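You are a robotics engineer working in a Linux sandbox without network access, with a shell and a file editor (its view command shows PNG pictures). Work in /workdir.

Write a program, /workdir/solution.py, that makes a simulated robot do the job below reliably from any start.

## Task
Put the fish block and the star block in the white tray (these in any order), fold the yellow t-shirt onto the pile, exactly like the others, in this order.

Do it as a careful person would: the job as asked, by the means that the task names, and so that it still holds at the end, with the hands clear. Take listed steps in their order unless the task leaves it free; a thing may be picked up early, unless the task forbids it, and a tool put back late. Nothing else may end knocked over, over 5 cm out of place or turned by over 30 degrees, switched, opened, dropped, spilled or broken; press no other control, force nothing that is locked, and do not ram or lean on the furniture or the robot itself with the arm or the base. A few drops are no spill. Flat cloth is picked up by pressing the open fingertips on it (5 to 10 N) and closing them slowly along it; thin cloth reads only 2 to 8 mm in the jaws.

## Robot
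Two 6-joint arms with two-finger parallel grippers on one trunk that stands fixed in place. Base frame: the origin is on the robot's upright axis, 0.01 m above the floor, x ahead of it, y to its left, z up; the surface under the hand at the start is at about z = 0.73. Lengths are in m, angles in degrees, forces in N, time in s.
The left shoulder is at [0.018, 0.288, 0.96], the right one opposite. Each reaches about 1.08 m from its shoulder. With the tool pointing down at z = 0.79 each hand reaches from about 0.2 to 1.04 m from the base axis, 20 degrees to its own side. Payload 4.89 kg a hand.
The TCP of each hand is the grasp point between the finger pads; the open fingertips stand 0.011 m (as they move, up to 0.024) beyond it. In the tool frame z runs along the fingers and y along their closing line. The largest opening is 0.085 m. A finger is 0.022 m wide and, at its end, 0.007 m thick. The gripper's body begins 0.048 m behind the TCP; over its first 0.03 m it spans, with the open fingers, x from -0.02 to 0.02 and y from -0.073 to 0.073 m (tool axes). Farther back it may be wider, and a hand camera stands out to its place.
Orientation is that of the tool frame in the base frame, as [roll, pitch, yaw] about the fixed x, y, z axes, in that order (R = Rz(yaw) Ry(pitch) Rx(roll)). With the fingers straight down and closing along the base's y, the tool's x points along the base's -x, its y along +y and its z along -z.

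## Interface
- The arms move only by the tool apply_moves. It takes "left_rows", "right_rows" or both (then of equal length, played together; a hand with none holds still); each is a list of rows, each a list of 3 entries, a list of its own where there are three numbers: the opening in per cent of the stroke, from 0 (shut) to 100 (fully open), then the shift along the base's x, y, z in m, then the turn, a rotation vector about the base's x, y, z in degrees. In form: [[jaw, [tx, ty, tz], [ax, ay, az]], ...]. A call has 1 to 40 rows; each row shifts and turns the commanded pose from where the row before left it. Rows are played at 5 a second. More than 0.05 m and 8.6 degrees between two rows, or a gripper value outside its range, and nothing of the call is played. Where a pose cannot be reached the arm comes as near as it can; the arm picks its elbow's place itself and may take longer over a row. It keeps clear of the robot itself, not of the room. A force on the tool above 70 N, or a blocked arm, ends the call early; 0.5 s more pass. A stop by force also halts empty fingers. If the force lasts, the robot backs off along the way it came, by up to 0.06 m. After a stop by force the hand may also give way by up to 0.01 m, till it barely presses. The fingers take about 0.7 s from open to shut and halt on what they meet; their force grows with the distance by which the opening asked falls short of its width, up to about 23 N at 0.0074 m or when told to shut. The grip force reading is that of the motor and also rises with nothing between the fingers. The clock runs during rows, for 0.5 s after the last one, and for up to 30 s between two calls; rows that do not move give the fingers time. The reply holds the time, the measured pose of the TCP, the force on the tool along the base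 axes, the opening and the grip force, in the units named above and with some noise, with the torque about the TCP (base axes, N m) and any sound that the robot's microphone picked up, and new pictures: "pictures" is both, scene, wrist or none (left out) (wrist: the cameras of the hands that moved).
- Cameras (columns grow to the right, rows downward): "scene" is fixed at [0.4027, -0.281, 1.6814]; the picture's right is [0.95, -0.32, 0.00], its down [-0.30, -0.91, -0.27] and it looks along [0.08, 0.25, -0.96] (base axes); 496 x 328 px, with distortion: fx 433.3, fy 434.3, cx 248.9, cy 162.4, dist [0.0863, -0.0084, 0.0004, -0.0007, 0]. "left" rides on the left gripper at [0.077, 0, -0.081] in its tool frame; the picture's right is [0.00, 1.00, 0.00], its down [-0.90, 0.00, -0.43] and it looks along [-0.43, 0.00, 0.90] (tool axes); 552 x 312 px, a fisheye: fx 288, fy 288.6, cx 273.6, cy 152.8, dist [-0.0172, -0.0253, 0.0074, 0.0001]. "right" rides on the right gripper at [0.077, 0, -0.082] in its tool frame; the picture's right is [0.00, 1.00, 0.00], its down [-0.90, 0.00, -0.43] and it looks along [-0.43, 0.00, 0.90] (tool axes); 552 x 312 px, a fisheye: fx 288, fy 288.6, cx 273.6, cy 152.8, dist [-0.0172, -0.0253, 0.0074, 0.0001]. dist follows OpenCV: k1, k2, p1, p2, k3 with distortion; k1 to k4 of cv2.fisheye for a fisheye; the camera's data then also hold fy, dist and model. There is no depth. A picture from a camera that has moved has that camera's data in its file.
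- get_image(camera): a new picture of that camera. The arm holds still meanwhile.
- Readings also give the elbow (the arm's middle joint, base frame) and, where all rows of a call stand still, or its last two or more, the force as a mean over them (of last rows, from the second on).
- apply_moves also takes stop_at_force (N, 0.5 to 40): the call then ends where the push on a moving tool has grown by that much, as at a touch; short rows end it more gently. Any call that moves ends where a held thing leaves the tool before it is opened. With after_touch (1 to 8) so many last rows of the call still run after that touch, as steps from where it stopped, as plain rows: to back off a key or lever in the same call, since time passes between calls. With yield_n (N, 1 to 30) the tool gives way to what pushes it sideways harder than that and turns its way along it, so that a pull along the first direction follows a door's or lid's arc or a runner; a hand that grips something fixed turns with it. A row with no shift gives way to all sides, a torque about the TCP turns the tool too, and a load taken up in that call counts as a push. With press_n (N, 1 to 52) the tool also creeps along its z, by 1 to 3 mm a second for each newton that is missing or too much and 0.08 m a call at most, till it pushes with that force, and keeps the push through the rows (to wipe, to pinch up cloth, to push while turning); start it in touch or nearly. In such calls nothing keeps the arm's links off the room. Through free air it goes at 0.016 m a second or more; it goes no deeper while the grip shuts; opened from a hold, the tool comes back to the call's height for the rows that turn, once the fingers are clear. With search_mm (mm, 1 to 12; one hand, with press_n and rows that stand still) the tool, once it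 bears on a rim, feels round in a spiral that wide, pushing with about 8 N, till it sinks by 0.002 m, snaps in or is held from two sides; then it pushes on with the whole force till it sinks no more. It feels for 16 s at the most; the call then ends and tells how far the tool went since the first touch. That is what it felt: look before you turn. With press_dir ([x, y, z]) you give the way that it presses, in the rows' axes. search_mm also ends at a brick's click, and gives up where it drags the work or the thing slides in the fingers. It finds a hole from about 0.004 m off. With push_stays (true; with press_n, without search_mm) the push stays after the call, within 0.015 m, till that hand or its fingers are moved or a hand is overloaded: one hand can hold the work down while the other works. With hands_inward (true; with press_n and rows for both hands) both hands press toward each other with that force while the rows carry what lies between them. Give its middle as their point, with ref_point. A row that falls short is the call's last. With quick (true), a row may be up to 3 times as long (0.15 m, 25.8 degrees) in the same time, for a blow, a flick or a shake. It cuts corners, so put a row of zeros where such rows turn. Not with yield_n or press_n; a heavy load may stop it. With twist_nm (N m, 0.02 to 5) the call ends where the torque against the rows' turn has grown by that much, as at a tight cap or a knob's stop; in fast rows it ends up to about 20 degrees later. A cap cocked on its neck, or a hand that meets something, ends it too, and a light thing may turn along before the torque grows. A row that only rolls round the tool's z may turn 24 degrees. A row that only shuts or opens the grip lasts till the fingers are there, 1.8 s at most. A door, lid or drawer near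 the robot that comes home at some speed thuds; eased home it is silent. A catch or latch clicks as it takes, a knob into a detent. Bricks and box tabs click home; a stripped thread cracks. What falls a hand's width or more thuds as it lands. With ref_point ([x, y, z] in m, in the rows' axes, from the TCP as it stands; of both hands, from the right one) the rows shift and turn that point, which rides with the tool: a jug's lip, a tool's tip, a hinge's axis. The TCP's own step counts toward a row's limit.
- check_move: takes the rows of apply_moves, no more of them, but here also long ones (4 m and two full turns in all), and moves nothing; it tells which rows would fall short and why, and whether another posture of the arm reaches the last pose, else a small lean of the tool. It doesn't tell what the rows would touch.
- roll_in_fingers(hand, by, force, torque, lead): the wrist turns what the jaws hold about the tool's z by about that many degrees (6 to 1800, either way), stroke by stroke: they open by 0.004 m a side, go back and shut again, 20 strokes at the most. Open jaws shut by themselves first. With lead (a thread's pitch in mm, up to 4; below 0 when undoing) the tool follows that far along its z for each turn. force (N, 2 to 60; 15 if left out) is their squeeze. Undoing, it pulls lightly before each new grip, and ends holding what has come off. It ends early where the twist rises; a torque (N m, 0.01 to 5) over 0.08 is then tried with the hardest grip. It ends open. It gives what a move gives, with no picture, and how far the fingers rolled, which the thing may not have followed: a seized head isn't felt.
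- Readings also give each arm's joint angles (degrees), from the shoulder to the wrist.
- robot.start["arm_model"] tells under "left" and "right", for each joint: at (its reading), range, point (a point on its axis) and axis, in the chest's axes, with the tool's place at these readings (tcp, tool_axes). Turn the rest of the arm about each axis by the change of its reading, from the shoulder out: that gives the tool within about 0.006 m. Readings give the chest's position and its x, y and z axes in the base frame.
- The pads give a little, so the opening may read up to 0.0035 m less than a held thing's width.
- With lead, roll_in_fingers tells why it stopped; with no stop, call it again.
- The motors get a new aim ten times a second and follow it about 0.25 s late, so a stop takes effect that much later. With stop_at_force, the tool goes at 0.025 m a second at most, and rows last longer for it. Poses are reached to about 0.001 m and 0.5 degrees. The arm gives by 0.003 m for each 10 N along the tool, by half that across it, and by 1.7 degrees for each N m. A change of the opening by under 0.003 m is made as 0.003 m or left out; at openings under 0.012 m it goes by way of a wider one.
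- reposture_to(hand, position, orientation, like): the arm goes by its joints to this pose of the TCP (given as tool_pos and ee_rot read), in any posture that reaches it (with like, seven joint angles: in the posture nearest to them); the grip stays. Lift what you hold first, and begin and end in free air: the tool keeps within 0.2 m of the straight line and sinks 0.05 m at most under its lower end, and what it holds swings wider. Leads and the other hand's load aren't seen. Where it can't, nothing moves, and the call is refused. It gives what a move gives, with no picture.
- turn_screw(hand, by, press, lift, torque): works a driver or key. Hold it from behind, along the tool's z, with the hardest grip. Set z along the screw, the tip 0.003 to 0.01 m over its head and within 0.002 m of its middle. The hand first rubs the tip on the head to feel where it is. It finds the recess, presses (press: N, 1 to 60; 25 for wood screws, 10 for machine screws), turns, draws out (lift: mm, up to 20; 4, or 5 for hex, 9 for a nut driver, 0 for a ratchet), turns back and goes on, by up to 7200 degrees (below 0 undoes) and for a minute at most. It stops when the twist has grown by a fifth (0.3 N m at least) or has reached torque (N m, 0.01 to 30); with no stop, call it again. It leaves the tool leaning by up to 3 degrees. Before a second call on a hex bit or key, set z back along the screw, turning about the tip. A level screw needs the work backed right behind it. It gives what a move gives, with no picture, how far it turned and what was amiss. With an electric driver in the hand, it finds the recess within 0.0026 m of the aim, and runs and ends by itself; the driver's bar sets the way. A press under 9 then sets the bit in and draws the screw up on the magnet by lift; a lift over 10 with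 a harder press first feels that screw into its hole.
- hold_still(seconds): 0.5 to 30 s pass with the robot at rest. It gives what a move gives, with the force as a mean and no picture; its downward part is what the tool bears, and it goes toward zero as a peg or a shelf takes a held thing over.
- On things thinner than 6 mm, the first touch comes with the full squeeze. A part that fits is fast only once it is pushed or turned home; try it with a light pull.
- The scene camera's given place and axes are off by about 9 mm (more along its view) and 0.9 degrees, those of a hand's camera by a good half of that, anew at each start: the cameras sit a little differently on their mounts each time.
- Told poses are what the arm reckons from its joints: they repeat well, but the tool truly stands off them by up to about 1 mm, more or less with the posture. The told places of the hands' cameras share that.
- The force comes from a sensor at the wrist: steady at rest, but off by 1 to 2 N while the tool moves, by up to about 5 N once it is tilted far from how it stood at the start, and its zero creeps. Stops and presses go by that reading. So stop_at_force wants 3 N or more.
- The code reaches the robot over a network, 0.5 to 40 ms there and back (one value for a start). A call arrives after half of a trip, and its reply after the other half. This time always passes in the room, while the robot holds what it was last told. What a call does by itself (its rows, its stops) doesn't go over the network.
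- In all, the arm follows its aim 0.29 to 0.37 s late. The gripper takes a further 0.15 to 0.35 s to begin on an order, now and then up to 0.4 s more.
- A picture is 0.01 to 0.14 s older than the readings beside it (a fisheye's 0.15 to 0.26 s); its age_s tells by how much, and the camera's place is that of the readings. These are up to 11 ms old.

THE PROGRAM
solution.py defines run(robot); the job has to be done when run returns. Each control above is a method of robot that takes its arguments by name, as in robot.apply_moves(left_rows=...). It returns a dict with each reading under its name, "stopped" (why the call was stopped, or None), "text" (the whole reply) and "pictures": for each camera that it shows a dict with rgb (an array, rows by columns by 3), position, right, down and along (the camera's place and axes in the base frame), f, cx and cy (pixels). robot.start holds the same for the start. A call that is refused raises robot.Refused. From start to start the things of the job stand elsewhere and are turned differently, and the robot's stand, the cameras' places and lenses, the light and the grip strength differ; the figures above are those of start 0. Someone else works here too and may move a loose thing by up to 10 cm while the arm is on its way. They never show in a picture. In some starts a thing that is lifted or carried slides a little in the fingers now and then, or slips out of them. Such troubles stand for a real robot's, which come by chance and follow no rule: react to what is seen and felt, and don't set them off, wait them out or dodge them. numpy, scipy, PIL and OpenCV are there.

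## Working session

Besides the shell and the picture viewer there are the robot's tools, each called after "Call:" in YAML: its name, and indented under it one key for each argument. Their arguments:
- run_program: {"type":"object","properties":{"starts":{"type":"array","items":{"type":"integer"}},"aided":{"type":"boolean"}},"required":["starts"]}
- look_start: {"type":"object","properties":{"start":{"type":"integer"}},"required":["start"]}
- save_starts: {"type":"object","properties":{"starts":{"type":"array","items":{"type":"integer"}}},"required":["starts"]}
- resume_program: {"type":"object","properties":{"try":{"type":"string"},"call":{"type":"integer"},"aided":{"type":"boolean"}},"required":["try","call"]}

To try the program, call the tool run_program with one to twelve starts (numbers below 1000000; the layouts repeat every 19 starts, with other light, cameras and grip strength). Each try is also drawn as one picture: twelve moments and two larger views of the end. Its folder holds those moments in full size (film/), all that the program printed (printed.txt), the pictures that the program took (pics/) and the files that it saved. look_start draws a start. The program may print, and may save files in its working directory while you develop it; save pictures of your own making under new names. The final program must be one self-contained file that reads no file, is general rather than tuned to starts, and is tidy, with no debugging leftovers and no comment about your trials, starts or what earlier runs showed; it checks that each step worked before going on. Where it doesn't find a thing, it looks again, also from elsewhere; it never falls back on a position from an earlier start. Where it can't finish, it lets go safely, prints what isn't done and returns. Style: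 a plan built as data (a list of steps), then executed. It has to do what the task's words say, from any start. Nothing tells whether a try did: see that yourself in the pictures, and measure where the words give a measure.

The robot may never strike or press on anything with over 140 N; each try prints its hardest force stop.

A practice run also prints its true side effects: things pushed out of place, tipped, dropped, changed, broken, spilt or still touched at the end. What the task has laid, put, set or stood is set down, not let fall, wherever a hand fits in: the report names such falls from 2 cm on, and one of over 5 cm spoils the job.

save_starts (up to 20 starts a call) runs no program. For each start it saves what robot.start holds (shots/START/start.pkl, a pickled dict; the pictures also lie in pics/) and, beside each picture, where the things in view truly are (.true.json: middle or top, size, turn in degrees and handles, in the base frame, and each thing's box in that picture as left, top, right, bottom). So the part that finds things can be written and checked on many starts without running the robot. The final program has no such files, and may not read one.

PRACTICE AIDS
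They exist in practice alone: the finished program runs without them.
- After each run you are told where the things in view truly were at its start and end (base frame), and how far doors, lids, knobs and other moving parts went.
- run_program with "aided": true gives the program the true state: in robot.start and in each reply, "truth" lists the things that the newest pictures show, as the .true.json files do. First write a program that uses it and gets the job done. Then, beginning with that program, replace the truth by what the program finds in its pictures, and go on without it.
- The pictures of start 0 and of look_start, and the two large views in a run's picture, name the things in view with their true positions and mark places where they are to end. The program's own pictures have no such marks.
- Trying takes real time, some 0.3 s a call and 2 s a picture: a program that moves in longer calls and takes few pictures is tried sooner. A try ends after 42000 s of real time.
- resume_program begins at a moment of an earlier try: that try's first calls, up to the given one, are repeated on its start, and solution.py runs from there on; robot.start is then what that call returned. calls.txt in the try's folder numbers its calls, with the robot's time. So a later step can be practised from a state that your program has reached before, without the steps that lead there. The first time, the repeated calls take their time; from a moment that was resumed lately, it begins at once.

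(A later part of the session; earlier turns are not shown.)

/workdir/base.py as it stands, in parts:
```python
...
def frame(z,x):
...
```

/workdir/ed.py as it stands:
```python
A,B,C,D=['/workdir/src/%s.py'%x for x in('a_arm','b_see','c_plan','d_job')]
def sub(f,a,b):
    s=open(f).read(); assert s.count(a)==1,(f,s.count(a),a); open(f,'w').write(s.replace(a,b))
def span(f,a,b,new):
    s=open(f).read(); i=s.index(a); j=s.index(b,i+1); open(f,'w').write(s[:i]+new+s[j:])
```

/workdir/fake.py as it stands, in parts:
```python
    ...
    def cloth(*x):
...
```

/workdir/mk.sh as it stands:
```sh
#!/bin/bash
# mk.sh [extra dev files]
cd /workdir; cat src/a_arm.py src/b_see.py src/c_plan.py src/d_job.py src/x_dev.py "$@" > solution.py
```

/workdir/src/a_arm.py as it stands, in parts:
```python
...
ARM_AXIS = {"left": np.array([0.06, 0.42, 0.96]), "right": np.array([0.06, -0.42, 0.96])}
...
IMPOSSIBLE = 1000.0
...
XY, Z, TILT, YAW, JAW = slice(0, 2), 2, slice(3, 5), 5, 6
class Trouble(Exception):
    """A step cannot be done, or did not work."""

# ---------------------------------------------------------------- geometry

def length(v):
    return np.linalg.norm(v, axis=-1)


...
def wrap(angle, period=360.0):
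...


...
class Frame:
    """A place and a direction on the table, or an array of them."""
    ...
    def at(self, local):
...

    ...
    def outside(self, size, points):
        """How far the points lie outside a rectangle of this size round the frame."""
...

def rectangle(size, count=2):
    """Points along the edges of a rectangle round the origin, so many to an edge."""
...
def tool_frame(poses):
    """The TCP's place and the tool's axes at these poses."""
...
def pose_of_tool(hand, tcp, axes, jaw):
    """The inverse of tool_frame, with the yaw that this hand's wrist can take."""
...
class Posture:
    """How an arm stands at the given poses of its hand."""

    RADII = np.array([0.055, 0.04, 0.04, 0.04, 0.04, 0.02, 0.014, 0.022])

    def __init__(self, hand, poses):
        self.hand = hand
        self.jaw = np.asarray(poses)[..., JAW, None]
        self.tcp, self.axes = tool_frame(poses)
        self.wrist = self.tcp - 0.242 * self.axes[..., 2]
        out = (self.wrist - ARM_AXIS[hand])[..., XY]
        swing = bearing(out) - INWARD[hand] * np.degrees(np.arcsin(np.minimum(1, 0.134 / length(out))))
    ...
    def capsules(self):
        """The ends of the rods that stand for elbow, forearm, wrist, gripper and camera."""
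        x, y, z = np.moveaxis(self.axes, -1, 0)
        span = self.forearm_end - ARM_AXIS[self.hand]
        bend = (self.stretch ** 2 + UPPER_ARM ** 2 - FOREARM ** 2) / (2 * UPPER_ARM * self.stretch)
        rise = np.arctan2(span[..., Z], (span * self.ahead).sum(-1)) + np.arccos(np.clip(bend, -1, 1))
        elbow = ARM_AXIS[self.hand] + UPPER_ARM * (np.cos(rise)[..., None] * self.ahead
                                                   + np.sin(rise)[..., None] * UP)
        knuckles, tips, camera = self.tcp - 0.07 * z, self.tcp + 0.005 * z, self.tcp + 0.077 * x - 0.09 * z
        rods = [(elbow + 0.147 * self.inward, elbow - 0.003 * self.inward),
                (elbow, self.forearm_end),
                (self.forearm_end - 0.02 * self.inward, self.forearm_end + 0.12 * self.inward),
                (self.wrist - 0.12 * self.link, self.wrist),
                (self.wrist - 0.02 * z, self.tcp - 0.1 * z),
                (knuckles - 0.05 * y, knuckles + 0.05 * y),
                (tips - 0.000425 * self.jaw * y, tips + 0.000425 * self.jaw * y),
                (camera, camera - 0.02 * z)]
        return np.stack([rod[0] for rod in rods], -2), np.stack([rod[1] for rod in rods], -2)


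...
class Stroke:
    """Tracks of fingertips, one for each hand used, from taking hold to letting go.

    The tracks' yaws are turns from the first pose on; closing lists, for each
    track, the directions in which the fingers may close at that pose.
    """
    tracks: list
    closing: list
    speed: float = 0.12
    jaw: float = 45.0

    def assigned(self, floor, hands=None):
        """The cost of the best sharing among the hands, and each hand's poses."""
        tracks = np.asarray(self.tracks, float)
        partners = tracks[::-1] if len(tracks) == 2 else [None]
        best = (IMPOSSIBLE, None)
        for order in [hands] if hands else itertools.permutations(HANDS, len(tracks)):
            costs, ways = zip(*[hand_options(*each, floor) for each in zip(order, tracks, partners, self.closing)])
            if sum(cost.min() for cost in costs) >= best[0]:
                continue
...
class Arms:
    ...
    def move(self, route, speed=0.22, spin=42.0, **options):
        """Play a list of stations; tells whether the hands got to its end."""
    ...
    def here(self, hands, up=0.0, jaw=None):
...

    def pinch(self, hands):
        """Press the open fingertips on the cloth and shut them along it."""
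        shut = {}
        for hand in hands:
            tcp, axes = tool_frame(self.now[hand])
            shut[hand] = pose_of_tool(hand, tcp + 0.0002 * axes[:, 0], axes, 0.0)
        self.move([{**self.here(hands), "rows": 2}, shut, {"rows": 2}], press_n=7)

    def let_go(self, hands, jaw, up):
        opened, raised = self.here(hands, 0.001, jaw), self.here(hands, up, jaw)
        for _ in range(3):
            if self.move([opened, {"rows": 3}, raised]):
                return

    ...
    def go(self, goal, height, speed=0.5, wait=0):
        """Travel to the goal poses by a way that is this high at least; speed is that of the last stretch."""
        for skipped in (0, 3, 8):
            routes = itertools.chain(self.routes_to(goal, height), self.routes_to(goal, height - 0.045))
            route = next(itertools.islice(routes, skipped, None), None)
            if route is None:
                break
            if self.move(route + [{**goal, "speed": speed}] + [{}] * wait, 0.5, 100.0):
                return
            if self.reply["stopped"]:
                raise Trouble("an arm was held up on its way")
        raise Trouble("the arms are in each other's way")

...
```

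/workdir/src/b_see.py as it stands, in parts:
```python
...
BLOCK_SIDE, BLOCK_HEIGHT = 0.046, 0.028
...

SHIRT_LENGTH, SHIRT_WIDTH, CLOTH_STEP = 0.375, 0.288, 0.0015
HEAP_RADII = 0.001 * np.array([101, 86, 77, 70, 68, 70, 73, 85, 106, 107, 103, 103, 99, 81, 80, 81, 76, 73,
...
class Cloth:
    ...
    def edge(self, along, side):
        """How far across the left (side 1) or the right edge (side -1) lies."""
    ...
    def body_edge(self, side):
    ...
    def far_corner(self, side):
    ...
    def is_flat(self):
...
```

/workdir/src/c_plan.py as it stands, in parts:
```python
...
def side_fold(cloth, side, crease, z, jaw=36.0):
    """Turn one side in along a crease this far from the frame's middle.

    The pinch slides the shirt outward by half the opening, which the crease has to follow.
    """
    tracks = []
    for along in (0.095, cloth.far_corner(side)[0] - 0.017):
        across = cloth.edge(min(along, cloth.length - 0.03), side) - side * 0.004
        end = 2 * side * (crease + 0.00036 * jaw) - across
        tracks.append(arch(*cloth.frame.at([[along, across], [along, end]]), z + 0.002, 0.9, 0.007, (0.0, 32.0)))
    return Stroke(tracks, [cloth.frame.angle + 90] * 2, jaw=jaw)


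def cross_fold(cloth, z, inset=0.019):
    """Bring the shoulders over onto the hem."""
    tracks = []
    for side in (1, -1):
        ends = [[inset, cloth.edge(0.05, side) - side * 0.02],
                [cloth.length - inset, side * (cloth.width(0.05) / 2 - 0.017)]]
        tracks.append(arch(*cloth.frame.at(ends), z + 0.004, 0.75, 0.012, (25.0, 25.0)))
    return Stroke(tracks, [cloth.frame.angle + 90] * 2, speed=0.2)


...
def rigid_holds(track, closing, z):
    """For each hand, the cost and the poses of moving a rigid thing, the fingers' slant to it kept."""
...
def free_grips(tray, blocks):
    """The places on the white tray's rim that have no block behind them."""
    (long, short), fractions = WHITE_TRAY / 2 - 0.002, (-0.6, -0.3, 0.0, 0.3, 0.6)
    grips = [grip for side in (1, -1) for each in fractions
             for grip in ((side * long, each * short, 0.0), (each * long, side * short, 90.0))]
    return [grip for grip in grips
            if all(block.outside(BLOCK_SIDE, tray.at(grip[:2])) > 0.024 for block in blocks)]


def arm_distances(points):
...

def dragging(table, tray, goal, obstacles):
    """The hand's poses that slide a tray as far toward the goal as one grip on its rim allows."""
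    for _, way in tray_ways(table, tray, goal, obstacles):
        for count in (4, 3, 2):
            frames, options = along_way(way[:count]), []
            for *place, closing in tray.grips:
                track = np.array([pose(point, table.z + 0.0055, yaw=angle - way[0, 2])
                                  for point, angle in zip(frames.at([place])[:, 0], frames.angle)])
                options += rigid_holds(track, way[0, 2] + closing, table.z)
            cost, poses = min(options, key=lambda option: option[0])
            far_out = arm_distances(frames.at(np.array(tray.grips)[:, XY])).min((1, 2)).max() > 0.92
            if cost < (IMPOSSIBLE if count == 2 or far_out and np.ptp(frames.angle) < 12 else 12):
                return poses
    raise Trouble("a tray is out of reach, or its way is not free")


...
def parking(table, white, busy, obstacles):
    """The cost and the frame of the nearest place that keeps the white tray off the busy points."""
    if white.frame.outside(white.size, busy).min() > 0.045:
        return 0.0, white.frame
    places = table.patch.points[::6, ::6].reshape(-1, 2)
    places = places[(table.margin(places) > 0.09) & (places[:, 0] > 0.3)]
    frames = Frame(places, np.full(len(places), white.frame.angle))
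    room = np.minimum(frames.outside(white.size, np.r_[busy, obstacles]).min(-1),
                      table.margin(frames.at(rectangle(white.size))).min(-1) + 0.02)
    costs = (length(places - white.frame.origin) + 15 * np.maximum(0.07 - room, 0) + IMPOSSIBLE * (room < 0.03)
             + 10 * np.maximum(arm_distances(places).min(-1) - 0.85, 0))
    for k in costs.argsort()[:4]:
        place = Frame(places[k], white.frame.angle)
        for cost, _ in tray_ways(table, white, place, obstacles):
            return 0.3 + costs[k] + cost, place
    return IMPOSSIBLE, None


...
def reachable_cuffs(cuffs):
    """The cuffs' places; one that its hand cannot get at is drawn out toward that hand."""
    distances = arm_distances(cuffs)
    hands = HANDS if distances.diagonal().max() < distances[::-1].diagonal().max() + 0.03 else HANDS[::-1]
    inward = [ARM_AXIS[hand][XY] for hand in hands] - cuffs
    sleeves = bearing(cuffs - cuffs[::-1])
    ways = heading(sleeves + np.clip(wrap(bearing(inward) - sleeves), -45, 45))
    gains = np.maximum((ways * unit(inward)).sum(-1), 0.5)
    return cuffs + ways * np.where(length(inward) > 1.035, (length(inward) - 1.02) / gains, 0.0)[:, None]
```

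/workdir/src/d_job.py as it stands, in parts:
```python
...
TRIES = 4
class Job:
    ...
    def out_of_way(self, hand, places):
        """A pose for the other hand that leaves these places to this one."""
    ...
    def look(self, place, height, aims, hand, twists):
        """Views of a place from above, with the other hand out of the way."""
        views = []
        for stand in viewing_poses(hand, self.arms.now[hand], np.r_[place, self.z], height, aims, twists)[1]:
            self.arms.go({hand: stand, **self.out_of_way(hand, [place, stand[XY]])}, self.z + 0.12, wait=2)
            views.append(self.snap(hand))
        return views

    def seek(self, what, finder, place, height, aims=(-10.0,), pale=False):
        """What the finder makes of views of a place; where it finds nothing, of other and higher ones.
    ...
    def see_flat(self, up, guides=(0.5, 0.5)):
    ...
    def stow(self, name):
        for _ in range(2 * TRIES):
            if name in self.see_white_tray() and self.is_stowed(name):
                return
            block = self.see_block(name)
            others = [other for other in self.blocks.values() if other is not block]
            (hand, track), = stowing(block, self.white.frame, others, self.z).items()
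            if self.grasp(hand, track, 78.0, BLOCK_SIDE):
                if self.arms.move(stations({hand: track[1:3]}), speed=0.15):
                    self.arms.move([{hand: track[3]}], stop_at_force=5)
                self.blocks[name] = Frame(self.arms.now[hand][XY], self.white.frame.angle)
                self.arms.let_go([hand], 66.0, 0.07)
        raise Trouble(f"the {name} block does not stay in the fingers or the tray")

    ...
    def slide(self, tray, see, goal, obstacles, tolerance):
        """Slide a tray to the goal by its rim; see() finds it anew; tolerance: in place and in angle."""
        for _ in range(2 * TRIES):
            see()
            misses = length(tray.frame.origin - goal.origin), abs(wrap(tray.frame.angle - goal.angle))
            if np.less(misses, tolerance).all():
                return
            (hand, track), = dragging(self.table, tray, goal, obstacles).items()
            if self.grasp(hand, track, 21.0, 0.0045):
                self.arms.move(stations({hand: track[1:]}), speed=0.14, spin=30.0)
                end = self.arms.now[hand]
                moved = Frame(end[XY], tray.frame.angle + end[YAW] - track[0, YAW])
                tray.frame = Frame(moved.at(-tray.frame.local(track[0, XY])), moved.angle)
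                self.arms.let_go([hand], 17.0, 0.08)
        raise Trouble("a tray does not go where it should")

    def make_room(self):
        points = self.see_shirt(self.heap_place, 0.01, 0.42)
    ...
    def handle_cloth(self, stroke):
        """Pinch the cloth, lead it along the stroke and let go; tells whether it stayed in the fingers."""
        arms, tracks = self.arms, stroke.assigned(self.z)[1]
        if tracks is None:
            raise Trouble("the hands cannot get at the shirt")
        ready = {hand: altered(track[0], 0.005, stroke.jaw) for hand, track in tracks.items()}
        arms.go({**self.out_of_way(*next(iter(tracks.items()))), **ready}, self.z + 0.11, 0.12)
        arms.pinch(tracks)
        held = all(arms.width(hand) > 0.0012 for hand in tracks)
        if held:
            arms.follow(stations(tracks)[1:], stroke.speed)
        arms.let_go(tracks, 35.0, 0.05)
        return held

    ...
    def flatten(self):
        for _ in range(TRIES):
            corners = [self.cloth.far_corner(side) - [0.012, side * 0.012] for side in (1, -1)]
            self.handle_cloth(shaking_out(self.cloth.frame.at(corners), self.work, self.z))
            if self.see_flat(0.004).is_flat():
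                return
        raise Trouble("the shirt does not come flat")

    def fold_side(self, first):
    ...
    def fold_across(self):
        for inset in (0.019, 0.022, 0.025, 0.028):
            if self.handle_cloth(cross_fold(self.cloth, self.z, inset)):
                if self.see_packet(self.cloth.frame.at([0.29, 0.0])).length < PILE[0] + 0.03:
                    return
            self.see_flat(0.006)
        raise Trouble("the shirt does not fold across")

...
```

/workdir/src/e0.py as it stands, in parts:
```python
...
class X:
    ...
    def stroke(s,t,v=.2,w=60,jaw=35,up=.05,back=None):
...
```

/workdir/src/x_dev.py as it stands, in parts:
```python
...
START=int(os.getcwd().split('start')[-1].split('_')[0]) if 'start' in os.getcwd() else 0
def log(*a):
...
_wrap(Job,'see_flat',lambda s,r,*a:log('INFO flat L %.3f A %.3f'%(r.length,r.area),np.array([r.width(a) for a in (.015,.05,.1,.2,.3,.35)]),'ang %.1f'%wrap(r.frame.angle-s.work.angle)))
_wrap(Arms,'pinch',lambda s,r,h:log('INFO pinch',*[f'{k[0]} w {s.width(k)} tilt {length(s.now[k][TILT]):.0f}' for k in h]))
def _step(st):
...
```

View /workdir/view/z.png

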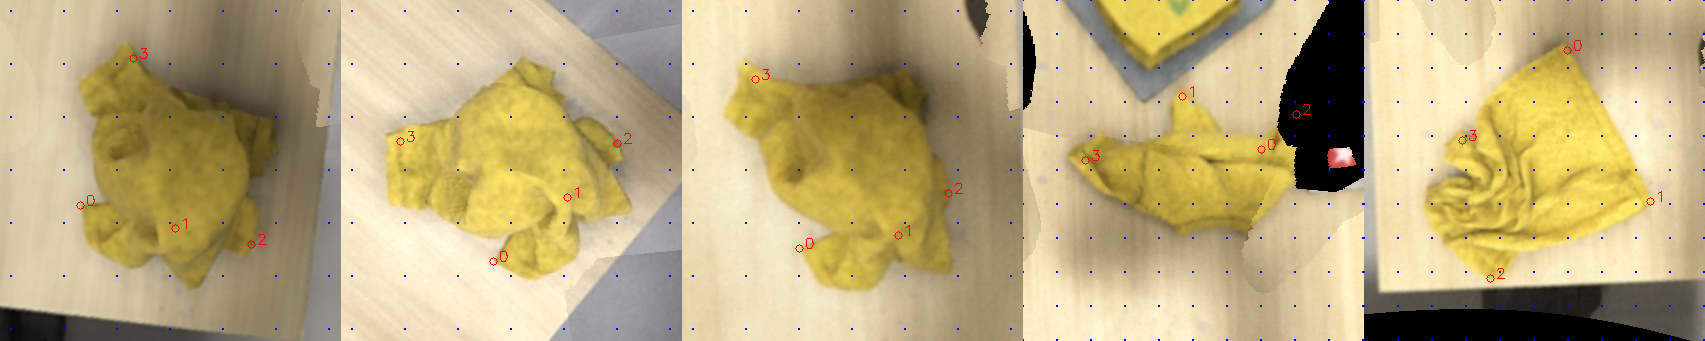

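```bash
cd /workdir && python - <<'E'
from ed import *
sub(A,'RADII = np.array([0.055,','RADII = np.array([0.05, 0.055,')
sub(A,'stand for elbow, forearm,','stand for upper arm, elbow, forearm,')
sub(A,'''        rods = [(elbow + 0.147''','''        rods = [(ARM_AXIS[self.hand] + 0.138 * self.inward, elbow + 0.138 * self.inward),
                (elbow + 0.147''')
span(A,'    def pinch(self','    def let_go','''    def pinch(self, hands, in_turn):
        """Press the open fingertips on the cloth and shut them along it; in_turn: one hand pins it for the other."""
        shut = {}
        for hand in hands:
            tcp, axes = tool_frame(self.now[hand])
            shut[hand] = pose_of_tool(hand, tcp + 0.0002 * axes[:, 0], axes, 0.0)
        first = [{"left": shut["left"]}, {"rows": 3}] if in_turn else []
        self.move([{**self.here(hands), "rows": 2}, *first, shut, {"rows": 2}], press_n=7)

''')
sub(A,'''    jaw: float = 45.0
''','''    jaw: float = 45.0
    in_turn: bool = False
''')
sub(D,'arms.pinch(tracks)','arms.pinch(tracks, stroke.in_turn)')
sub('src/x_dev.py',"lambda s,r,h:log('INFO pinch'","lambda s,r,h,*a:log('INFO pinch'")
sub(D,'''            self.arms.go({hand: stand, **self.out_of_way(hand, [place, stand[XY]])}, self.z + 0.12, wait=2)
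''','''            try:
                self.arms.go({hand: stand, **self.out_of_way(hand, [place, stand[XY]])}, self.z + 0.12, wait=2)
            except NoWay:
                return []
''')
sub(A,'''raise Trouble("the arms are in each other's way")''','''raise NoWay("the arms are in each other's way")''')
sub(A,'''

# ---------------------------------------------------------------- geometry''','''

class NoWay(Trouble):
    """The hands cannot get to the poses asked."""


# ---------------------------------------------------------------- geometry''')
sub(C,'''    return [grip for grip in grips
            if all(block.outside(BLOCK_SIDE, tray.at(grip[:2])) > 0.024 for block in blocks)]''','''    fingers = [Frame(tray.at(grip[:2]), tray.angle + grip[2]).at(rectangle([0.036, 0.022], 3)) for grip in grips]
    return [grip for grip, points in zip(grips, fingers)
            if all(block.outside(BLOCK_SIDE, points).min() > 0.006 for block in blocks)]''')
sub(C,'''    costs = (length(places - white.frame.origin) + 15 * np.maximum(0.07 - room, 0) + IMPOSSIBLE * (room < 0.03)
             + 10 * np.maximum(arm_distances(places).min(-1) - 0.85, 0))''','''    reach = arm_distances(frames.at(np.array(white.grips)[:, XY])).min((1, 2))
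    costs = (length(places - white.frame.origin) + 15 * np.maximum(0.07 - room, 0) + 10 * np.maximum(reach - 0.85, 0)
             + IMPOSSIBLE * ((room < 0.03) | (reach > 0.99)))''')
sub(C,'''def dragging(table, tray, goal, obstacles):
    """The hand's poses that slide a tray as far toward the goal as one grip on its rim allows."""''','''def dragging(table, tray, goal, obstacles, missed=()):
    """The hand's poses that slide a tray as far toward the goal as one grip on its rim allows.

    missed: places where a grip has failed.
    """''')
sub(C,'''                options += rigid_holds(track, way[0, 2] + closing, table.z)
''','''                doubt = 10 * sum(length(track[0, XY] - each) < 0.03 for each in missed)
                options += [(cost + doubt, poses) for cost, poses in rigid_holds(track, way[0, 2] + closing, table.z)]
''')
sub(D,'''        for _ in range(2 * TRIES):
            see()
''','''        missed = []
        for _ in range(2 * TRIES):
            see()
''')
sub(D,'dragging(self.table, tray, goal, obstacles).items()','dragging(self.table, tray, goal, obstacles, missed).items()')
sub(D,'''                self.arms.let_go([hand], 17.0, 0.08)
''','''                self.arms.let_go([hand], 17.0, 0.08)
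            else:
                missed.append(track[0, XY])
''')
sub(D,'''            misses = length(tray.frame.origin - goal.origin), abs(wrap(tray.frame.angle - goal.angle))
            if np.less(misses, tolerance).all():''','''            off = length(tray.frame.origin - goal.origin), abs(wrap(tray.frame.angle - goal.angle))
            if np.less(off, tolerance).all():''')
s=open(B).read()+'''
    def shows_sleeves(self):
        return all(side * (self.edge(SLEEVE, side) - self.body_edge(side)) > 0.02 for side in (1, -1))
'''; open(B,'w').write(s)
sub(B,'SHIRT_LENGTH, SHIRT_WIDTH, CLOTH_STEP = 0.375, 0.288, 0.0015','SHIRT_LENGTH, SHIRT_WIDTH, SLEEVE, CLOTH_STEP = 0.375, 0.288, 0.095, 0.0015')
sub(D,'''            if self.see_flat(0.004).is_flat():
                return
        raise Trouble("the shirt does not come flat")
''','''            if self.see_flat(0.004).is_flat() and self.cloth.shows_sleeves():
                return
        if not self.cloth.is_flat():
            raise Trouble("the shirt does not come flat")
''')
sub(C,'''    for along in (0.095, cloth.far_corner(side)[0] - 0.017):''','''    for along, taper in ((SLEEVE, 0.004), (cloth.far_corner(side)[0] - 0.017, 0.0)):''')
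sub(C,'0.00036 * jaw)','0.00036 * jaw - taper)')
sub(C,"from the frame's middle.","from the frame's middle, the sleeve a little deeper.")
span(C,'    return cuffs + ways * np.where','\n','''    pulls = np.where(length(inward) > 1.035, (length(inward) - 1.02) / gains, 0.0)
    return cuffs + ways * np.where(pulls > 0.08, np.maximum(pulls, 0.18), pulls)[:, None]''')
sub(C,'''is drawn out toward that hand."""''','''is drawn out toward that hand.

    The pull is short or long, since a middling one draws the other cuff under the heap.
    """''')
sub(C,'def cross_fold(cloth, z, inset=0.019):','def cross_fold(cloth, z, inset=0.027):')
sub(D,'(0.019, 0.022, 0.025, 0.028)','(0.027, 0.03, 0.033, 0.036)')
E
cat > src/v1.py <<'E'

_cf=cross_fold
def cross_fold(c,z,inset=.027):
    s=_cf(c,z,inset); s.in_turn=START%2==1; return s
E
OMP_NUM_THREADS=1 python t4.py | cut -c1-110; ./mk.sh src/v1.py; OMP_NUM_THREADS=1 python fake.py | tr '\n' ';'
```

```text
0 [ 80. -12.] -157.5 effort 43 14s r0/0 | r0/4 | r0/-4 | r0/0 |
1 [56. 34.] -60.0 effort 67 10s l4/0 | l0/-36 | l0/36 | l4/0 |
2 [80. -8.] 150.0 effort 51 14s l0/0 | r42/0 r0/-96 | r4/96 r38/0 | l0/0 |
3 there is no room on the table where both hands can fold
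4 [46. 24.] -37.5 effort 46 15s l0/0 | l0/-26 | l0/26 | l0/0 |
5 [44. 10.] -30.0 effort 37 18s r0/0 | l0/41 | l0/-41 | r0/0 |
6 [66.  0.] -105.0 effort 56 14s r0/0 | r4/-52 | r4/52 | r0/0 |
7 [ 80. -14.] -157.5 effort 47 11s l0/0 | r0/-27 | r0/27 | l0/0 |
8 [48. 22.] -52.5 effort 45 16s r0/0 | l0/-4 | l0/4 | r0/0 |
9 [54. 32.] -52.5 effort 68 9s l0/0 | l0/-29 | l0/29 | l0/0 |
10 [50. 12.] -45.0 effort 51 14s l0/0 | l0/-7 | l0/7 | l0/0 |
11 [ 80. -14.] -157.5 effort 47 8s r0/0 | r0/20 | r0/-20 | r0/0 |
12 [48. 26.] -52.5 effort 50 14s r0/0 | l0/-4 | l2/4 | r0/0 |
13 [80. -8.] -172.5 effort 38 17s l0/0 | r0/-24 | r0/24 | l0/0 |
14 [ 82. -12.] -165.0 effort 42 12s r0/0 | r0/-13 | r0/13 | r2/0 |
15 [76. -6.] 142.5 effort 46 15s l0/0 | r6/-102 | r4/102 | l0/0 |
16 [ 80. -12.] -165.0 effort 37 14s r2/0 | r0/-28 | r0/28 | l0/0 |
17 [56. 30.] -60.0 effort 56 11s l0/0 | l6/11 | l4/-11 | l0/0 |
18 [ 78. -12.] -165.0 effort 37 13s r2/0 | r0/-50 | r0/50 | l0/0 |
40 [46. 26.] -37.5 effort 57 10s l0/0 | l0/-14 | l0/14 | l0/0 |
48 [76. 34.] -75.0 effort 229 3s l0/0 | a tray is out of reach, or its way is not free
64 [78. 22.] 165.0 effort 65 6s l0/0 | l30/0 l0/-110 | l0/110 l28/0 | l0/0 |
72 [72. 10.] -165.0 effort 39 12s r0/0 | l0/-94 | l0/94 | r0/0 |
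22 [62. -6.] -112.5 effort 67 12s r0/0 | r2/-6 | r0/6 | r0/0 |
29 [ 76. -12.] 97.5 effort 84 9s l0/0 | a tray is out of reach, or its way is not free
0 gap 0.010 t 227 ;1 gap 0.008 t 234 ;2 gap 0.022 t 253 ;3 gap 0.105 t 70 Not done: make room for folding: there is no room on the table where both hands can fold.;4 gap 0.019 t 240 ;5 gap 0.019 t 234 ;6 gap 0.017 t 239 ;7 gap 0.019 t 234 ;8 gap 0.019 t 228 ;9 gap 0.016 t 235 ;10 gap 0.019 t 248 ;11 gap 0.019 t 230 ;12 gap 0.019 t 230 ;13 gap 0.021 t 227 ;14 gap 0.021 t 228 ;15 gap 0.019 t 226 ;16 gap 0.019 t 231 ;17 gap 0.012 t 241 ;18 gap 0.019 t 228 ;40 gap 0.019 t 225 ;48 gap 0.010 t 175 Not done: slide the pile near: a tray is out of reach, or its way is not free.;64 gap 0.013 t 259 ;72 gap 0.019 t 224 ;22 gap 0.017 t 238 ;29 gap 0.018 t 184 Not done: slide the pile near: a tray is out of reach, or its way is not free.;
```

View /workdir/view/z.png

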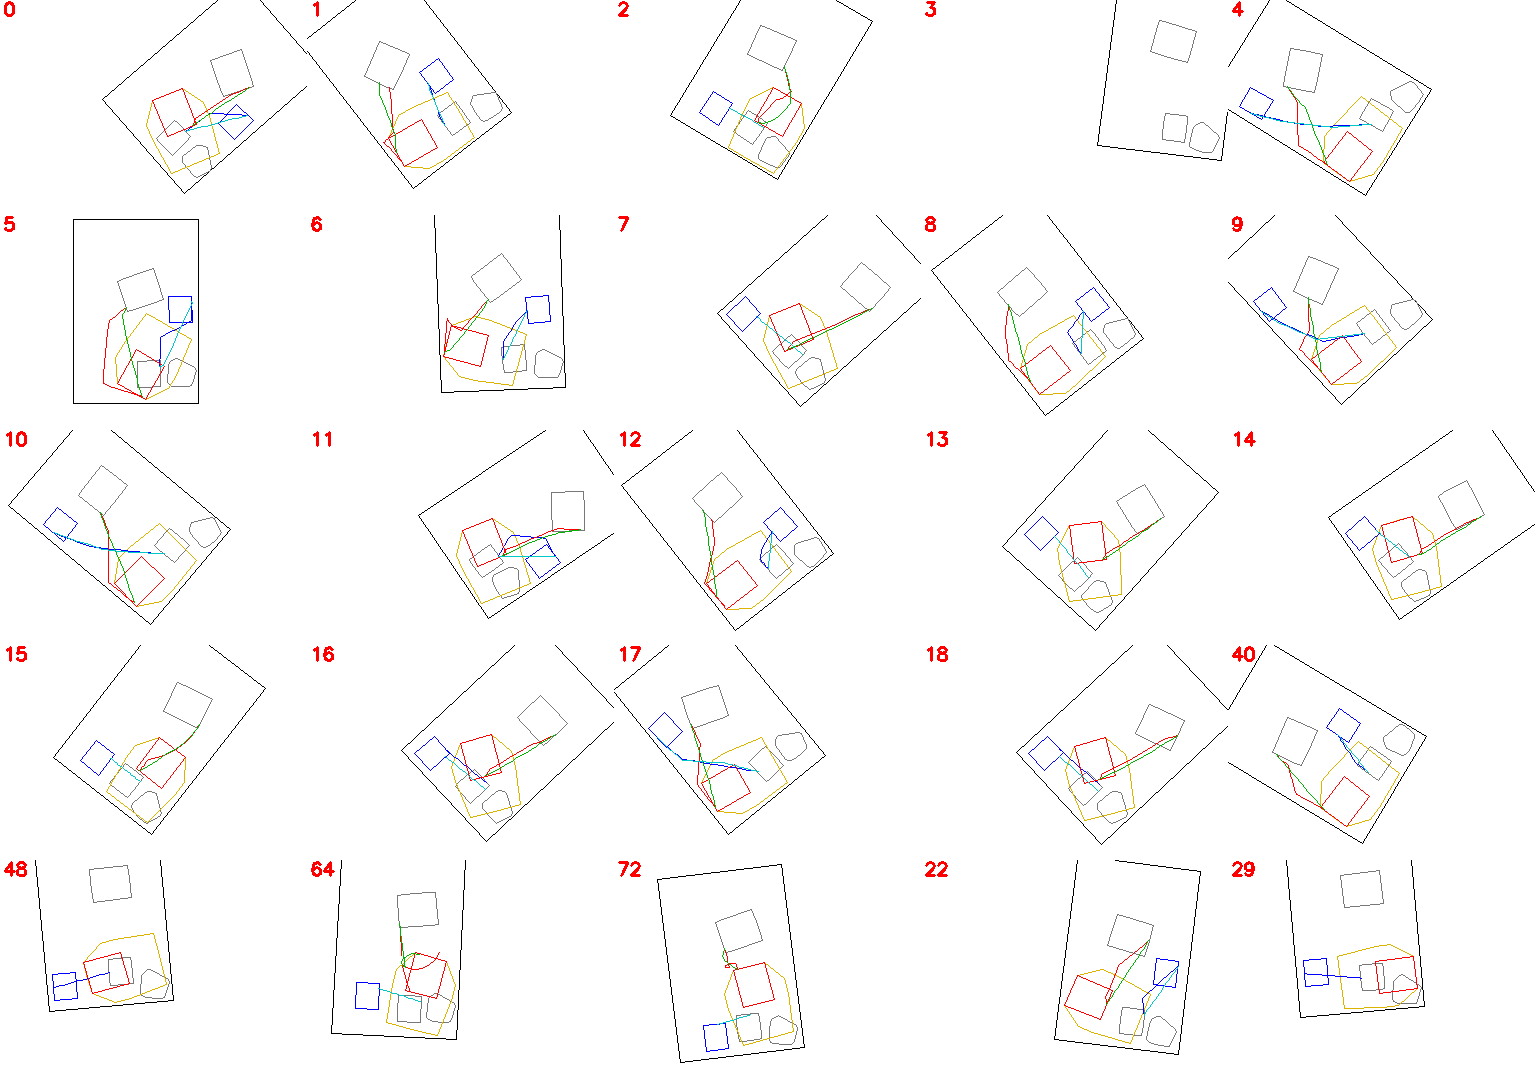

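```bash
cd /workdir && ls && wc -l src/*.py solution.py && cat src/v1.py && cat mk.sh
```

```text
__pycache__
base.py
cal.pkl
cam.py
cr.py
e.py
ed.py
fake.py
fin.py
fit.py
kin.py
lg.sh
lib.py
maps.py
mk.sh
mo.py
mont.py
ov.py
pics
runs
shots
solution.py
src
st.py
start0
t1.py
t10.py
t11.py
t12.py
t13.py
t14.py
t15.py
t16.py
t17.py
t2.py
t3.py
t4.py
t5.py
t6.py
t7.py
t8.py
t9.py
tints.npy
tr.py
tr2.py
view
worlds.pkl
worlds.py
   429 src/a_arm.py
   372 src/b_see.py
   311 src/c_plan.py
   387 src/d_job.py
    49 src/e0.py
   100 src/e1.py
    16 src/e2.py
    36 src/e3.py
    13 src/g1.py
     4 src/v1.py
    49 src/x_dev.py
  1552 solution.py
  3318 total

_cf=cross_fold
def cross_fold(c,z,inset=.027):
    s=_cf(c,z,inset); s.in_turn=START%2==1; return s
#!/bin/bash
# mk.sh [extra dev files]
cd /workdir; cat src/a_arm.py src/b_see.py src/c_plan.py src/d_job.py src/x_dev.py "$@" > solution.py
```

```bash
cd /workdir && cat src/d_job.py
```

```text
# ---------------------------------------------------------------- the job

ANY_TWIST = np.arange(-150.0, 151.0, 30.0)
CALIBRATION_VIEWS = ((0.26, -10, -70), (0.4, -6, 0), (0.24, -10, 70), (0.33, -14, 140))
TRIES = 4


class Job:
    """What is known of the table and the things on it, and the skills that work on them."""

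    def __init__(self, robot):
        self.robot = robot
        self.arms = Arms(robot)
        self.mounts = {hand: np.zeros(6) for hand in HANDS}
        self.casts = {hand: np.zeros(2) for hand in HANDS}
        self.glare = {hand: 0.0 for hand in HANDS}
        self.z = 0.74
        self.table = self.white = self.stock = self.work = self.cloth = self.pile = None
        self.heap_place = self.pile_place = None
        self.blocks = {}

    def out_of_way(self, hand, places):
        """A pose for the other hand that leaves these places to this one."""
        out = np.clip((INWARD[hand] * np.array(places)[:, 1]).max() + 0.42, 0.4, 0.95)
        return {OTHER[hand]: self.arms.rest_pose(OTHER[hand], self.z + 0.2, out)}

    # ------------------------------------------------------------ looking

    def snap(self, hand):
        return View(self.robot.get_image(camera=hand)["pictures"][hand], self.mounts[hand], self.casts[hand])

    def look(self, place, height, aims, hand, twists):
        """Views of a place from above, with the other hand out of the way."""
        views = []
        for stand in viewing_poses(hand, self.arms.now[hand], np.r_[place, self.z], height, aims, twists)[1]:
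            try:
                self.arms.go({hand: stand, **self.out_of_way(hand, [place, stand[XY]])}, self.z + 0.12, wait=2)
            except NoWay:
                return []
            views.append(self.snap(hand))
        return views

    def seek(self, what, finder, place, height, aims=(-10.0,), pale=False):
        """What the finder makes of views of a place; where it finds nothing, of other and higher ones.

        pale: the thing is lost in glare, so the less dazzled camera is preferred.
        """
        def cost(hand):
            return (viewing_poses(hand, self.arms.now[hand], np.r_[place, self.z], height, aims, ANY_TWIST)[0]
                    + pale * 6 * max(0.0, self.glare[hand] - 0.15))

        best, other = sorted(HANDS, key=cost)
        for hand, higher, twists in ((best, 0.0, ANY_TWIST), (best, 0.06, (60.0, 90.0)),
                                     (other, 0.03, ANY_TWIST), (best, 0.12, (-60.0, -90.0))):
            views = self.look(place, height + higher, aims, hand, twists)
            found = finder(views) if views else None
            if found is not None:
                return found
        raise Trouble(f"{what} is not to be found")

    def overview(self, out=0.33):
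        """Views of the whole table, which also tell each camera's colour cast."""
        pictures = {hand: [] for hand in HANDS}
        for x, tilt in ((0.5, -22.0), (0.62, 6.0), (0.74, 32.0)):
            self.arms.go({hand: pose((x, -out * INWARD[hand]), self.z + 0.55, (tilt, 0.0), jaw=100.0)
                          for hand in HANDS}, self.z + 0.15, wait=2)
            for hand in HANDS:
                pictures[hand].append(self.snap(hand).picture)
        self.casts = {hand: colour_cast(pictures[hand]) for hand in HANDS}
        return [View(picture, self.mounts[hand], self.casts[hand]) for hand in HANDS for picture in pictures[hand]]

    def see_white_tray(self):
        """Find the white tray and the blocks in and round it; gives the names of those that are seen."""
        def finder(views):
            frame = find_tray(views, self.table, self.white.frame.origin, WHITE_TRAY, 0.12)
            return frame and (frame, {name: find_block(views, self.table, name, frame.origin) for name in self.blocks})

        frame, blocks = self.seek("the white tray", finder, self.white.frame.origin, 0.3, pale=True)
        self.white.frame = Frame(frame.origin, self.white.frame.angle + wrap(frame.angle - self.white.frame.angle, 180))
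        seen = {name: block for name, block in blocks.items() if block}
        self.blocks.update(seen)
        self.white.grips = free_grips(self.white.frame, self.blocks.values())
        return list(seen)

    def see_block(self, name):
        for _ in range(2):
            near = self.blocks[name].origin
            try:
                self.blocks[name] = self.seek("it", lambda views: find_block(views, self.table, name, near), near, 0.24)
                return self.blocks[name]
            except Trouble:
                self.blocks[name] = find_block(self.overview(), self.table, name) or self.blocks[name]
        raise Trouble(f"the {name} block is not to be found")

    def see_pile(self, near):
        return self.seek("the pile", lambda views: find_pile(views, self.table, near), near, 0.36, (0.0, -20.0))

    def see_stock_tray(self):
        last = self.stock.frame
        frame = self.seek("the pile's tray", lambda views: find_tray(views, self.table, last.origin, STOCK_TRAY, 0.1),
                          last.origin, 0.36, (0.0, -20.0))
        self.stock.frame = Frame(frame.origin, last.angle + wrap(frame.angle - last.angle, 180.0))

    def see_shirt(self, near, up, height, aims=(-10.0,)):
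        return self.seek("the shirt", lambda views: find_cloth(views, near, self.z + up), near, height, aims)

    def see_flat(self, up, guides=(0.5, 0.5)):
        points = self.see_shirt(self.work.at([0.18, 0.0]), up, 0.46, (2.0, -22.0))
        self.cloth = Cloth(points, self.work.angle, guides)
        return self.cloth

    def see_packet(self, near):
        self.cloth = Cloth(self.see_shirt(near, 0.012, 0.38), self.cloth.frame.angle)
        return self.cloth

    # ------------------------------------------------------------ getting to know the table

    def survey(self):
        views = []
        for out in (0.33, 0.18, 0.5):
            views += self.overview(out)
            self.table = Table(views, self.z)
            self.blocks = {name: find_block(views, self.table, name) for name in BLOCK_COLOURS}
            shirts = find_yellow_things(views, self.table)
            if shirts and all(self.blocks.values()):
                self.pile_place, self.heap_place = shirts
                return
        raise Trouble("the blocks and the shirts are not all to be seen")

    def feel_table(self):
        places = self.table.patch.points[::4, ::4].reshape(-1, 2)
        things = np.array([self.pile_place, self.heap_place] + [block.origin for block in self.blocks.values()])
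        room = np.minimum(length(places[:, None] - things).min(-1) - 0.2, self.table.margin(places) - 0.04)
        spot = places[(np.minimum(room, 0.05) - 0.1 * abs(arm_distances(places).min(-1) - 0.55)
                       - (places[:, 0] < 0.35)).argmax()]
        hand = HANDS[arm_distances(spot).argmin()]
        self.arms.go({hand: pose(spot, self.z + 0.04, yaw=bearing(spot - ARM_AXIS[hand][XY]))}, self.z + 0.1, 0.15)
        if self.arms.move([self.arms.here([hand], -0.08)], speed=0.02, stop_at_force=4):
            raise Trouble("the table is not to be felt")
        self.arms.move([{**self.arms.here([hand]), "rows": 6}], press_n=3)
        self.z = self.table.z = self.arms.now[hand][Z]

    def calibrate_cameras(self):
        for _ in range(3):
            places = {name: block.origin for name, block in self.blocks.items()}
            middle = np.mean(list(places.values()), 0)
            views = {hand: [view for height, aim, twist in CALIBRATION_VIEWS
                            for view in self.look(middle, height, [aim], hand, [twist * INWARD[hand]])]
                     for hand in HANDS}
            mounts, worst = calibrate(views, places, self.z)
            self.blocks = {name: find_block(views["right"], self.table, name, place) or self.blocks[name]
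                           for name, place in places.items()}
            if worst < 4:
                self.mounts = mounts
                self.glare = {hand: np.mean([view.brightness > 254 for view in views[hand]]) for hand in HANDS}
                return
        raise Trouble("the cameras' views do not agree")

    def note_trays(self):
        try:
            frame, _ = self.see_pile(self.pile_place)
        except Trouble:
            self.pile_place, self.heap_place = self.heap_place, self.pile_place
            frame, _ = self.see_pile(self.pile_place)
        self.stock = Tray(STOCK_TRAY, frame, frame, STOCK_GRIPS)
        near = self.blocks["boat"].origin
        frame = self.seek("the white tray", lambda views: find_tray(views, self.table, near, WHITE_TRAY, 0.1),
                          near, 0.36, pale=True)
        self.white = Tray(WHITE_TRAY, frame, frame, [])

    # ------------------------------------------------------------ blocks and trays

    def is_stowed(self, name, slack=0.02):
        """Whether the block lies inside the rim, and near a corner so that it leaves room."""
        block, tray = self.blocks[name], self.white.frame
        return (tray.outside(WHITE_TRAY, block.at(rectangle(BLOCK_SIDE))).max() < -0.001
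                and length(tray.at(SLOTS) - block.origin).min() < slack)

    def stow(self, name):
        for _ in range(2 * TRIES):
            if name in self.see_white_tray() and self.is_stowed(name):
                return
            block = self.see_block(name)
            others = [other for other in self.blocks.values() if other is not block]
            (hand, track), = stowing(block, self.white.frame, others, self.z).items()
            if self.grasp(hand, track, 78.0, BLOCK_SIDE):
                if self.arms.move(stations({hand: track[1:3]}), speed=0.15):
                    self.arms.move([{hand: track[3]}], stop_at_force=5)
                self.blocks[name] = Frame(self.arms.now[hand][XY], self.white.frame.angle)
                self.arms.let_go([hand], 66.0, 0.07)
        raise Trouble(f"the {name} block does not stay in the fingers or the tray")

    def grasp(self, hand, track, wide, thickness):
        """Feel down round something this thick and shut the fingers; where that fails, draw back."""
        arms, stand = self.arms, track[0]
        arms.go({hand: altered(stand, 0.042, wide), **self.out_of_way(hand, track)}, self.z + 0.11, 0.15)
        arms.move([{hand: altered(stand, 0.0, wide)}], stop_at_force=5)
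        if arms.now[hand][Z] < stand[Z] + 0.003:
            arms.move([{hand: stand}, {"rows": 4}])
            if -0.004 < arms.width(hand) - thickness < 0.005 and arms.width(hand) > 0.0015:
                return True
        arms.let_go([hand], wide, 0.07)
        return False

    def slide(self, tray, see, goal, obstacles, tolerance):
        """Slide a tray to the goal by its rim; see() finds it anew; tolerance: in place and in angle."""
        missed = []
        for _ in range(2 * TRIES):
            see()
            off = length(tray.frame.origin - goal.origin), abs(wrap(tray.frame.angle - goal.angle))
            if np.less(off, tolerance).all():
                return
            (hand, track), = dragging(self.table, tray, goal, obstacles, missed).items()
            if self.grasp(hand, track, 21.0, 0.0045):
                self.arms.move(stations({hand: track[1:]}), speed=0.14, spin=30.0)
                end = self.arms.now[hand]
                moved = Frame(end[XY], tray.frame.angle + end[YAW] - track[0, YAW])
                tray.frame = Frame(moved.at(-tray.frame.local(track[0, XY])), moved.angle)
                self.arms.let_go([hand], 17.0, 0.08)
            else:
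                missed.append(track[0, XY])
        raise Trouble("a tray does not go where it should")

    def make_room(self):
        points = self.see_shirt(self.heap_place, 0.01, 0.42)
        self.heap_place, heap = points.mean(0), hull(points)
        self.work, place = arrangement(self.table, self.white, self.stock, heap, reachable_cuffs(find_cuffs(points)))
        self.slide(self.white, self.see_white_tray, place, np.r_[heap, self.stock.outline()], (0.015, 10))

    def fetch_pile(self):
        dock = Frame(self.cloth.frame.at([-DOCK_BEHIND_CREASE, 0.0]), self.cloth.frame.angle)
        self.slide(self.stock, self.see_stock_tray, dock, np.r_[hull(self.cloth.points), self.white.outline()], (0.012, 4))

    def slide_home(self, tray, see, other):
        if tray and other and tray.frame is not tray.home:
            obstacles = other.outline() if self.cloth is None else np.r_[other.outline(), hull(self.cloth.points)]
            self.slide(tray, see, tray.home, obstacles, (0.02, 12))

    def return_pile(self):
        self.slide_home(self.stock, self.see_stock_tray, self.white)

    def return_white_tray(self):
        self.slide_home(self.white, self.see_white_tray, self.stock)

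    # ------------------------------------------------------------ the shirt

    def handle_cloth(self, stroke):
        """Pinch the cloth, lead it along the stroke and let go; tells whether it stayed in the fingers."""
        arms, tracks = self.arms, stroke.assigned(self.z)[1]
        if tracks is None:
            raise Trouble("the hands cannot get at the shirt")
        ready = {hand: altered(track[0], 0.005, stroke.jaw) for hand, track in tracks.items()}
        arms.go({**self.out_of_way(*next(iter(tracks.items()))), **ready}, self.z + 0.11, 0.12)
        arms.pinch(tracks, stroke.in_turn)
        held = all(arms.width(hand) > 0.0012 for hand in tracks)
        if held:
            arms.follow(stations(tracks)[1:], stroke.speed)
        arms.let_go(tracks, 35.0, 0.05)
        return held

    def spread(self):
        points = self.see_shirt(self.heap_place, 0.01, 0.42)
        cuffs = find_cuffs(points)
        for _ in range(2 * TRIES):
            places, directions = reachable_cuffs(cuffs), bearing(cuffs - points.mean(0))
            far = length(places - cuffs).argmax()
            if length(places - cuffs)[far] > 0:
                if not self.handle_cloth(drawing_out(cuffs[far], places[far], self.z)):
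                    places = cuffs
            elif self.handle_cloth(spreading(cuffs, self.work, self.z)):
                cloth = self.see_flat(0.004)
                if cloth.shows_hem():
                    return
                points, cuffs = cloth.points, find_cuffs(cloth.points)
                continue
            points = self.see_shirt(places.mean(0), 0.01, 0.42, (2.0, -22.0))
            cuffs = find_cuffs(points, directions - directions[far] + bearing(places[far] - points.mean(0)))
        raise Trouble("the shirt does not open by its sleeves")

    def flatten(self):
        for _ in range(TRIES):
            corners = [self.cloth.far_corner(side) - [0.012, side * 0.012] for side in (1, -1)]
            self.handle_cloth(shaking_out(self.cloth.frame.at(corners), self.work, self.z))
            if self.see_flat(0.004).is_flat() and self.cloth.shows_sleeves():
                return
        if not self.cloth.is_flat():
            raise Trouble("the shirt does not come flat")

    def fold_side(self, first):
        """Fold about the shirt's middle; the second side makes up for half of what the first one missed."""
        side = near_side(self.work) * (1 if first else -1)
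        folded = (1.0, 0.0) if near_side(self.work) > 0 else (0.0, 1.0)
        for jaw in (36.0, 44.0, 52.0, 60.0):
            near, far = [side * self.cloth.body_edge(each) for each in (side, -side)]
            crease = near - (SHIRT_WIDTH - FOLDED_WIDTH) / 2
            crease = (near + far + FOLDED_WIDTH) / 2 if first else (crease + far + FOLDED_WIDTH) / 2
            held = self.handle_cloth(side_fold(self.cloth, side, crease, self.z, jaw))
            cloth = self.see_flat(0.006, folded if first == held else (0.5, 0.5))
            if held and abs(cloth.body_edge(1) - cloth.body_edge(-1) - (crease - far)) < 0.028:
                return
        raise Trouble("a side of the shirt does not fold in")

    def fold_across(self):
        for inset in (0.027, 0.03, 0.033, 0.036):
            if self.handle_cloth(cross_fold(self.cloth, self.z, inset)):
                if self.see_packet(self.cloth.frame.at([0.29, 0.0])).length < PILE[0] + 0.03:
                    return
            self.see_flat(0.006)
        raise Trouble("the shirt does not fold across")

    def stack(self):
        _, self.pile = self.see_pile(self.stock.frame.origin)
        for _ in range(TRIES):
            if self.handle_cloth(carrying(self.cloth, self.pile, self.z)):
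                self.cloth = None
                return
            self.see_packet(self.cloth.points.mean(0))
        raise Trouble("the folded shirt does not stay in the fingers")

    def check_stack(self):
        def finder(views):
            points, to_collar = find_cloth(views, middle, z), print_direction(views, middle, z)
            return None if points is None or to_collar is None else (self.pile.local(points), to_collar)

        middle, z = self.pile.origin, self.z + PILE_HEIGHT + 0.01
        outline, to_collar = self.seek("the front of the shirt", finder, middle, 0.4, (0.0, -20.0))
        edges = np.array([-outline.min(0), outline.max(0)]) - PILE / 2
        if max(abs(edges).max(), abs(edges.sum(0)).max()) > 0.025 or abs(wrap(to_collar - self.pile.angle)) > 20:
            raise Trouble("the shirt does not lie like the others")

    def check_blocks(self, *names):
        seen = self.see_white_tray()
        for name in names:
            if name not in seen or not self.is_stowed(name, np.inf):
                self.stow(name)

    def clear_hands(self):
        self.arms.go({hand: altered(self.arms.rest_pose(hand, self.z + 0.3, 0.42), jaw=100.0) for hand in HANDS},
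                     self.z + 0.15)


# ---------------------------------------------------------------- the plan

@dataclass
class Step:
    what: str
    skill: object
    arguments: tuple = ()
    always: bool = False


PLAN = [
    Step("look over the table", Job.survey),
    Step("feel the table's height", Job.feel_table),
    Step("calibrate the hand cameras", Job.calibrate_cameras),
    Step("note where the trays stand", Job.note_trays),
    Step("put the fish block in the white tray", Job.stow, ("fish",)),
    Step("put the star block in the white tray", Job.stow, ("star",)),
    Step("make room for folding", Job.make_room),
    Step("spread the shirt", Job.spread),
    Step("lay the shirt flat", Job.flatten),
    Step("fold the first side in", Job.fold_side, (True,)),
    Step("fold the second side in", Job.fold_side, (False,)),
    Step("fold the shirt across", Job.fold_across),
    Step("slide the pile near", Job.fetch_pile),
    Step("lay the shirt on the pile", Job.stack),
    Step("check that the shirt lies like the others", Job.check_stack),
    Step("slide the pile back", Job.return_pile, always=True),
    Step("slide the white tray back", Job.return_white_tray, always=True),
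    Step("check that the blocks are still in the tray", Job.check_blocks, ("fish", "star")),
    Step("take the hands away", Job.clear_hands, always=True),
]


def run(robot):
    job, going = Job(robot), True
    for step in PLAN:
        if not (going or step.always):
            print(f"Not done: {step.what}.")
            continue
        try:
            step.skill(job, *step.arguments)
        except (Trouble, robot.Refused) as trouble:
            print(f"Not done: {step.what}: {trouble}.")
            going = False
```

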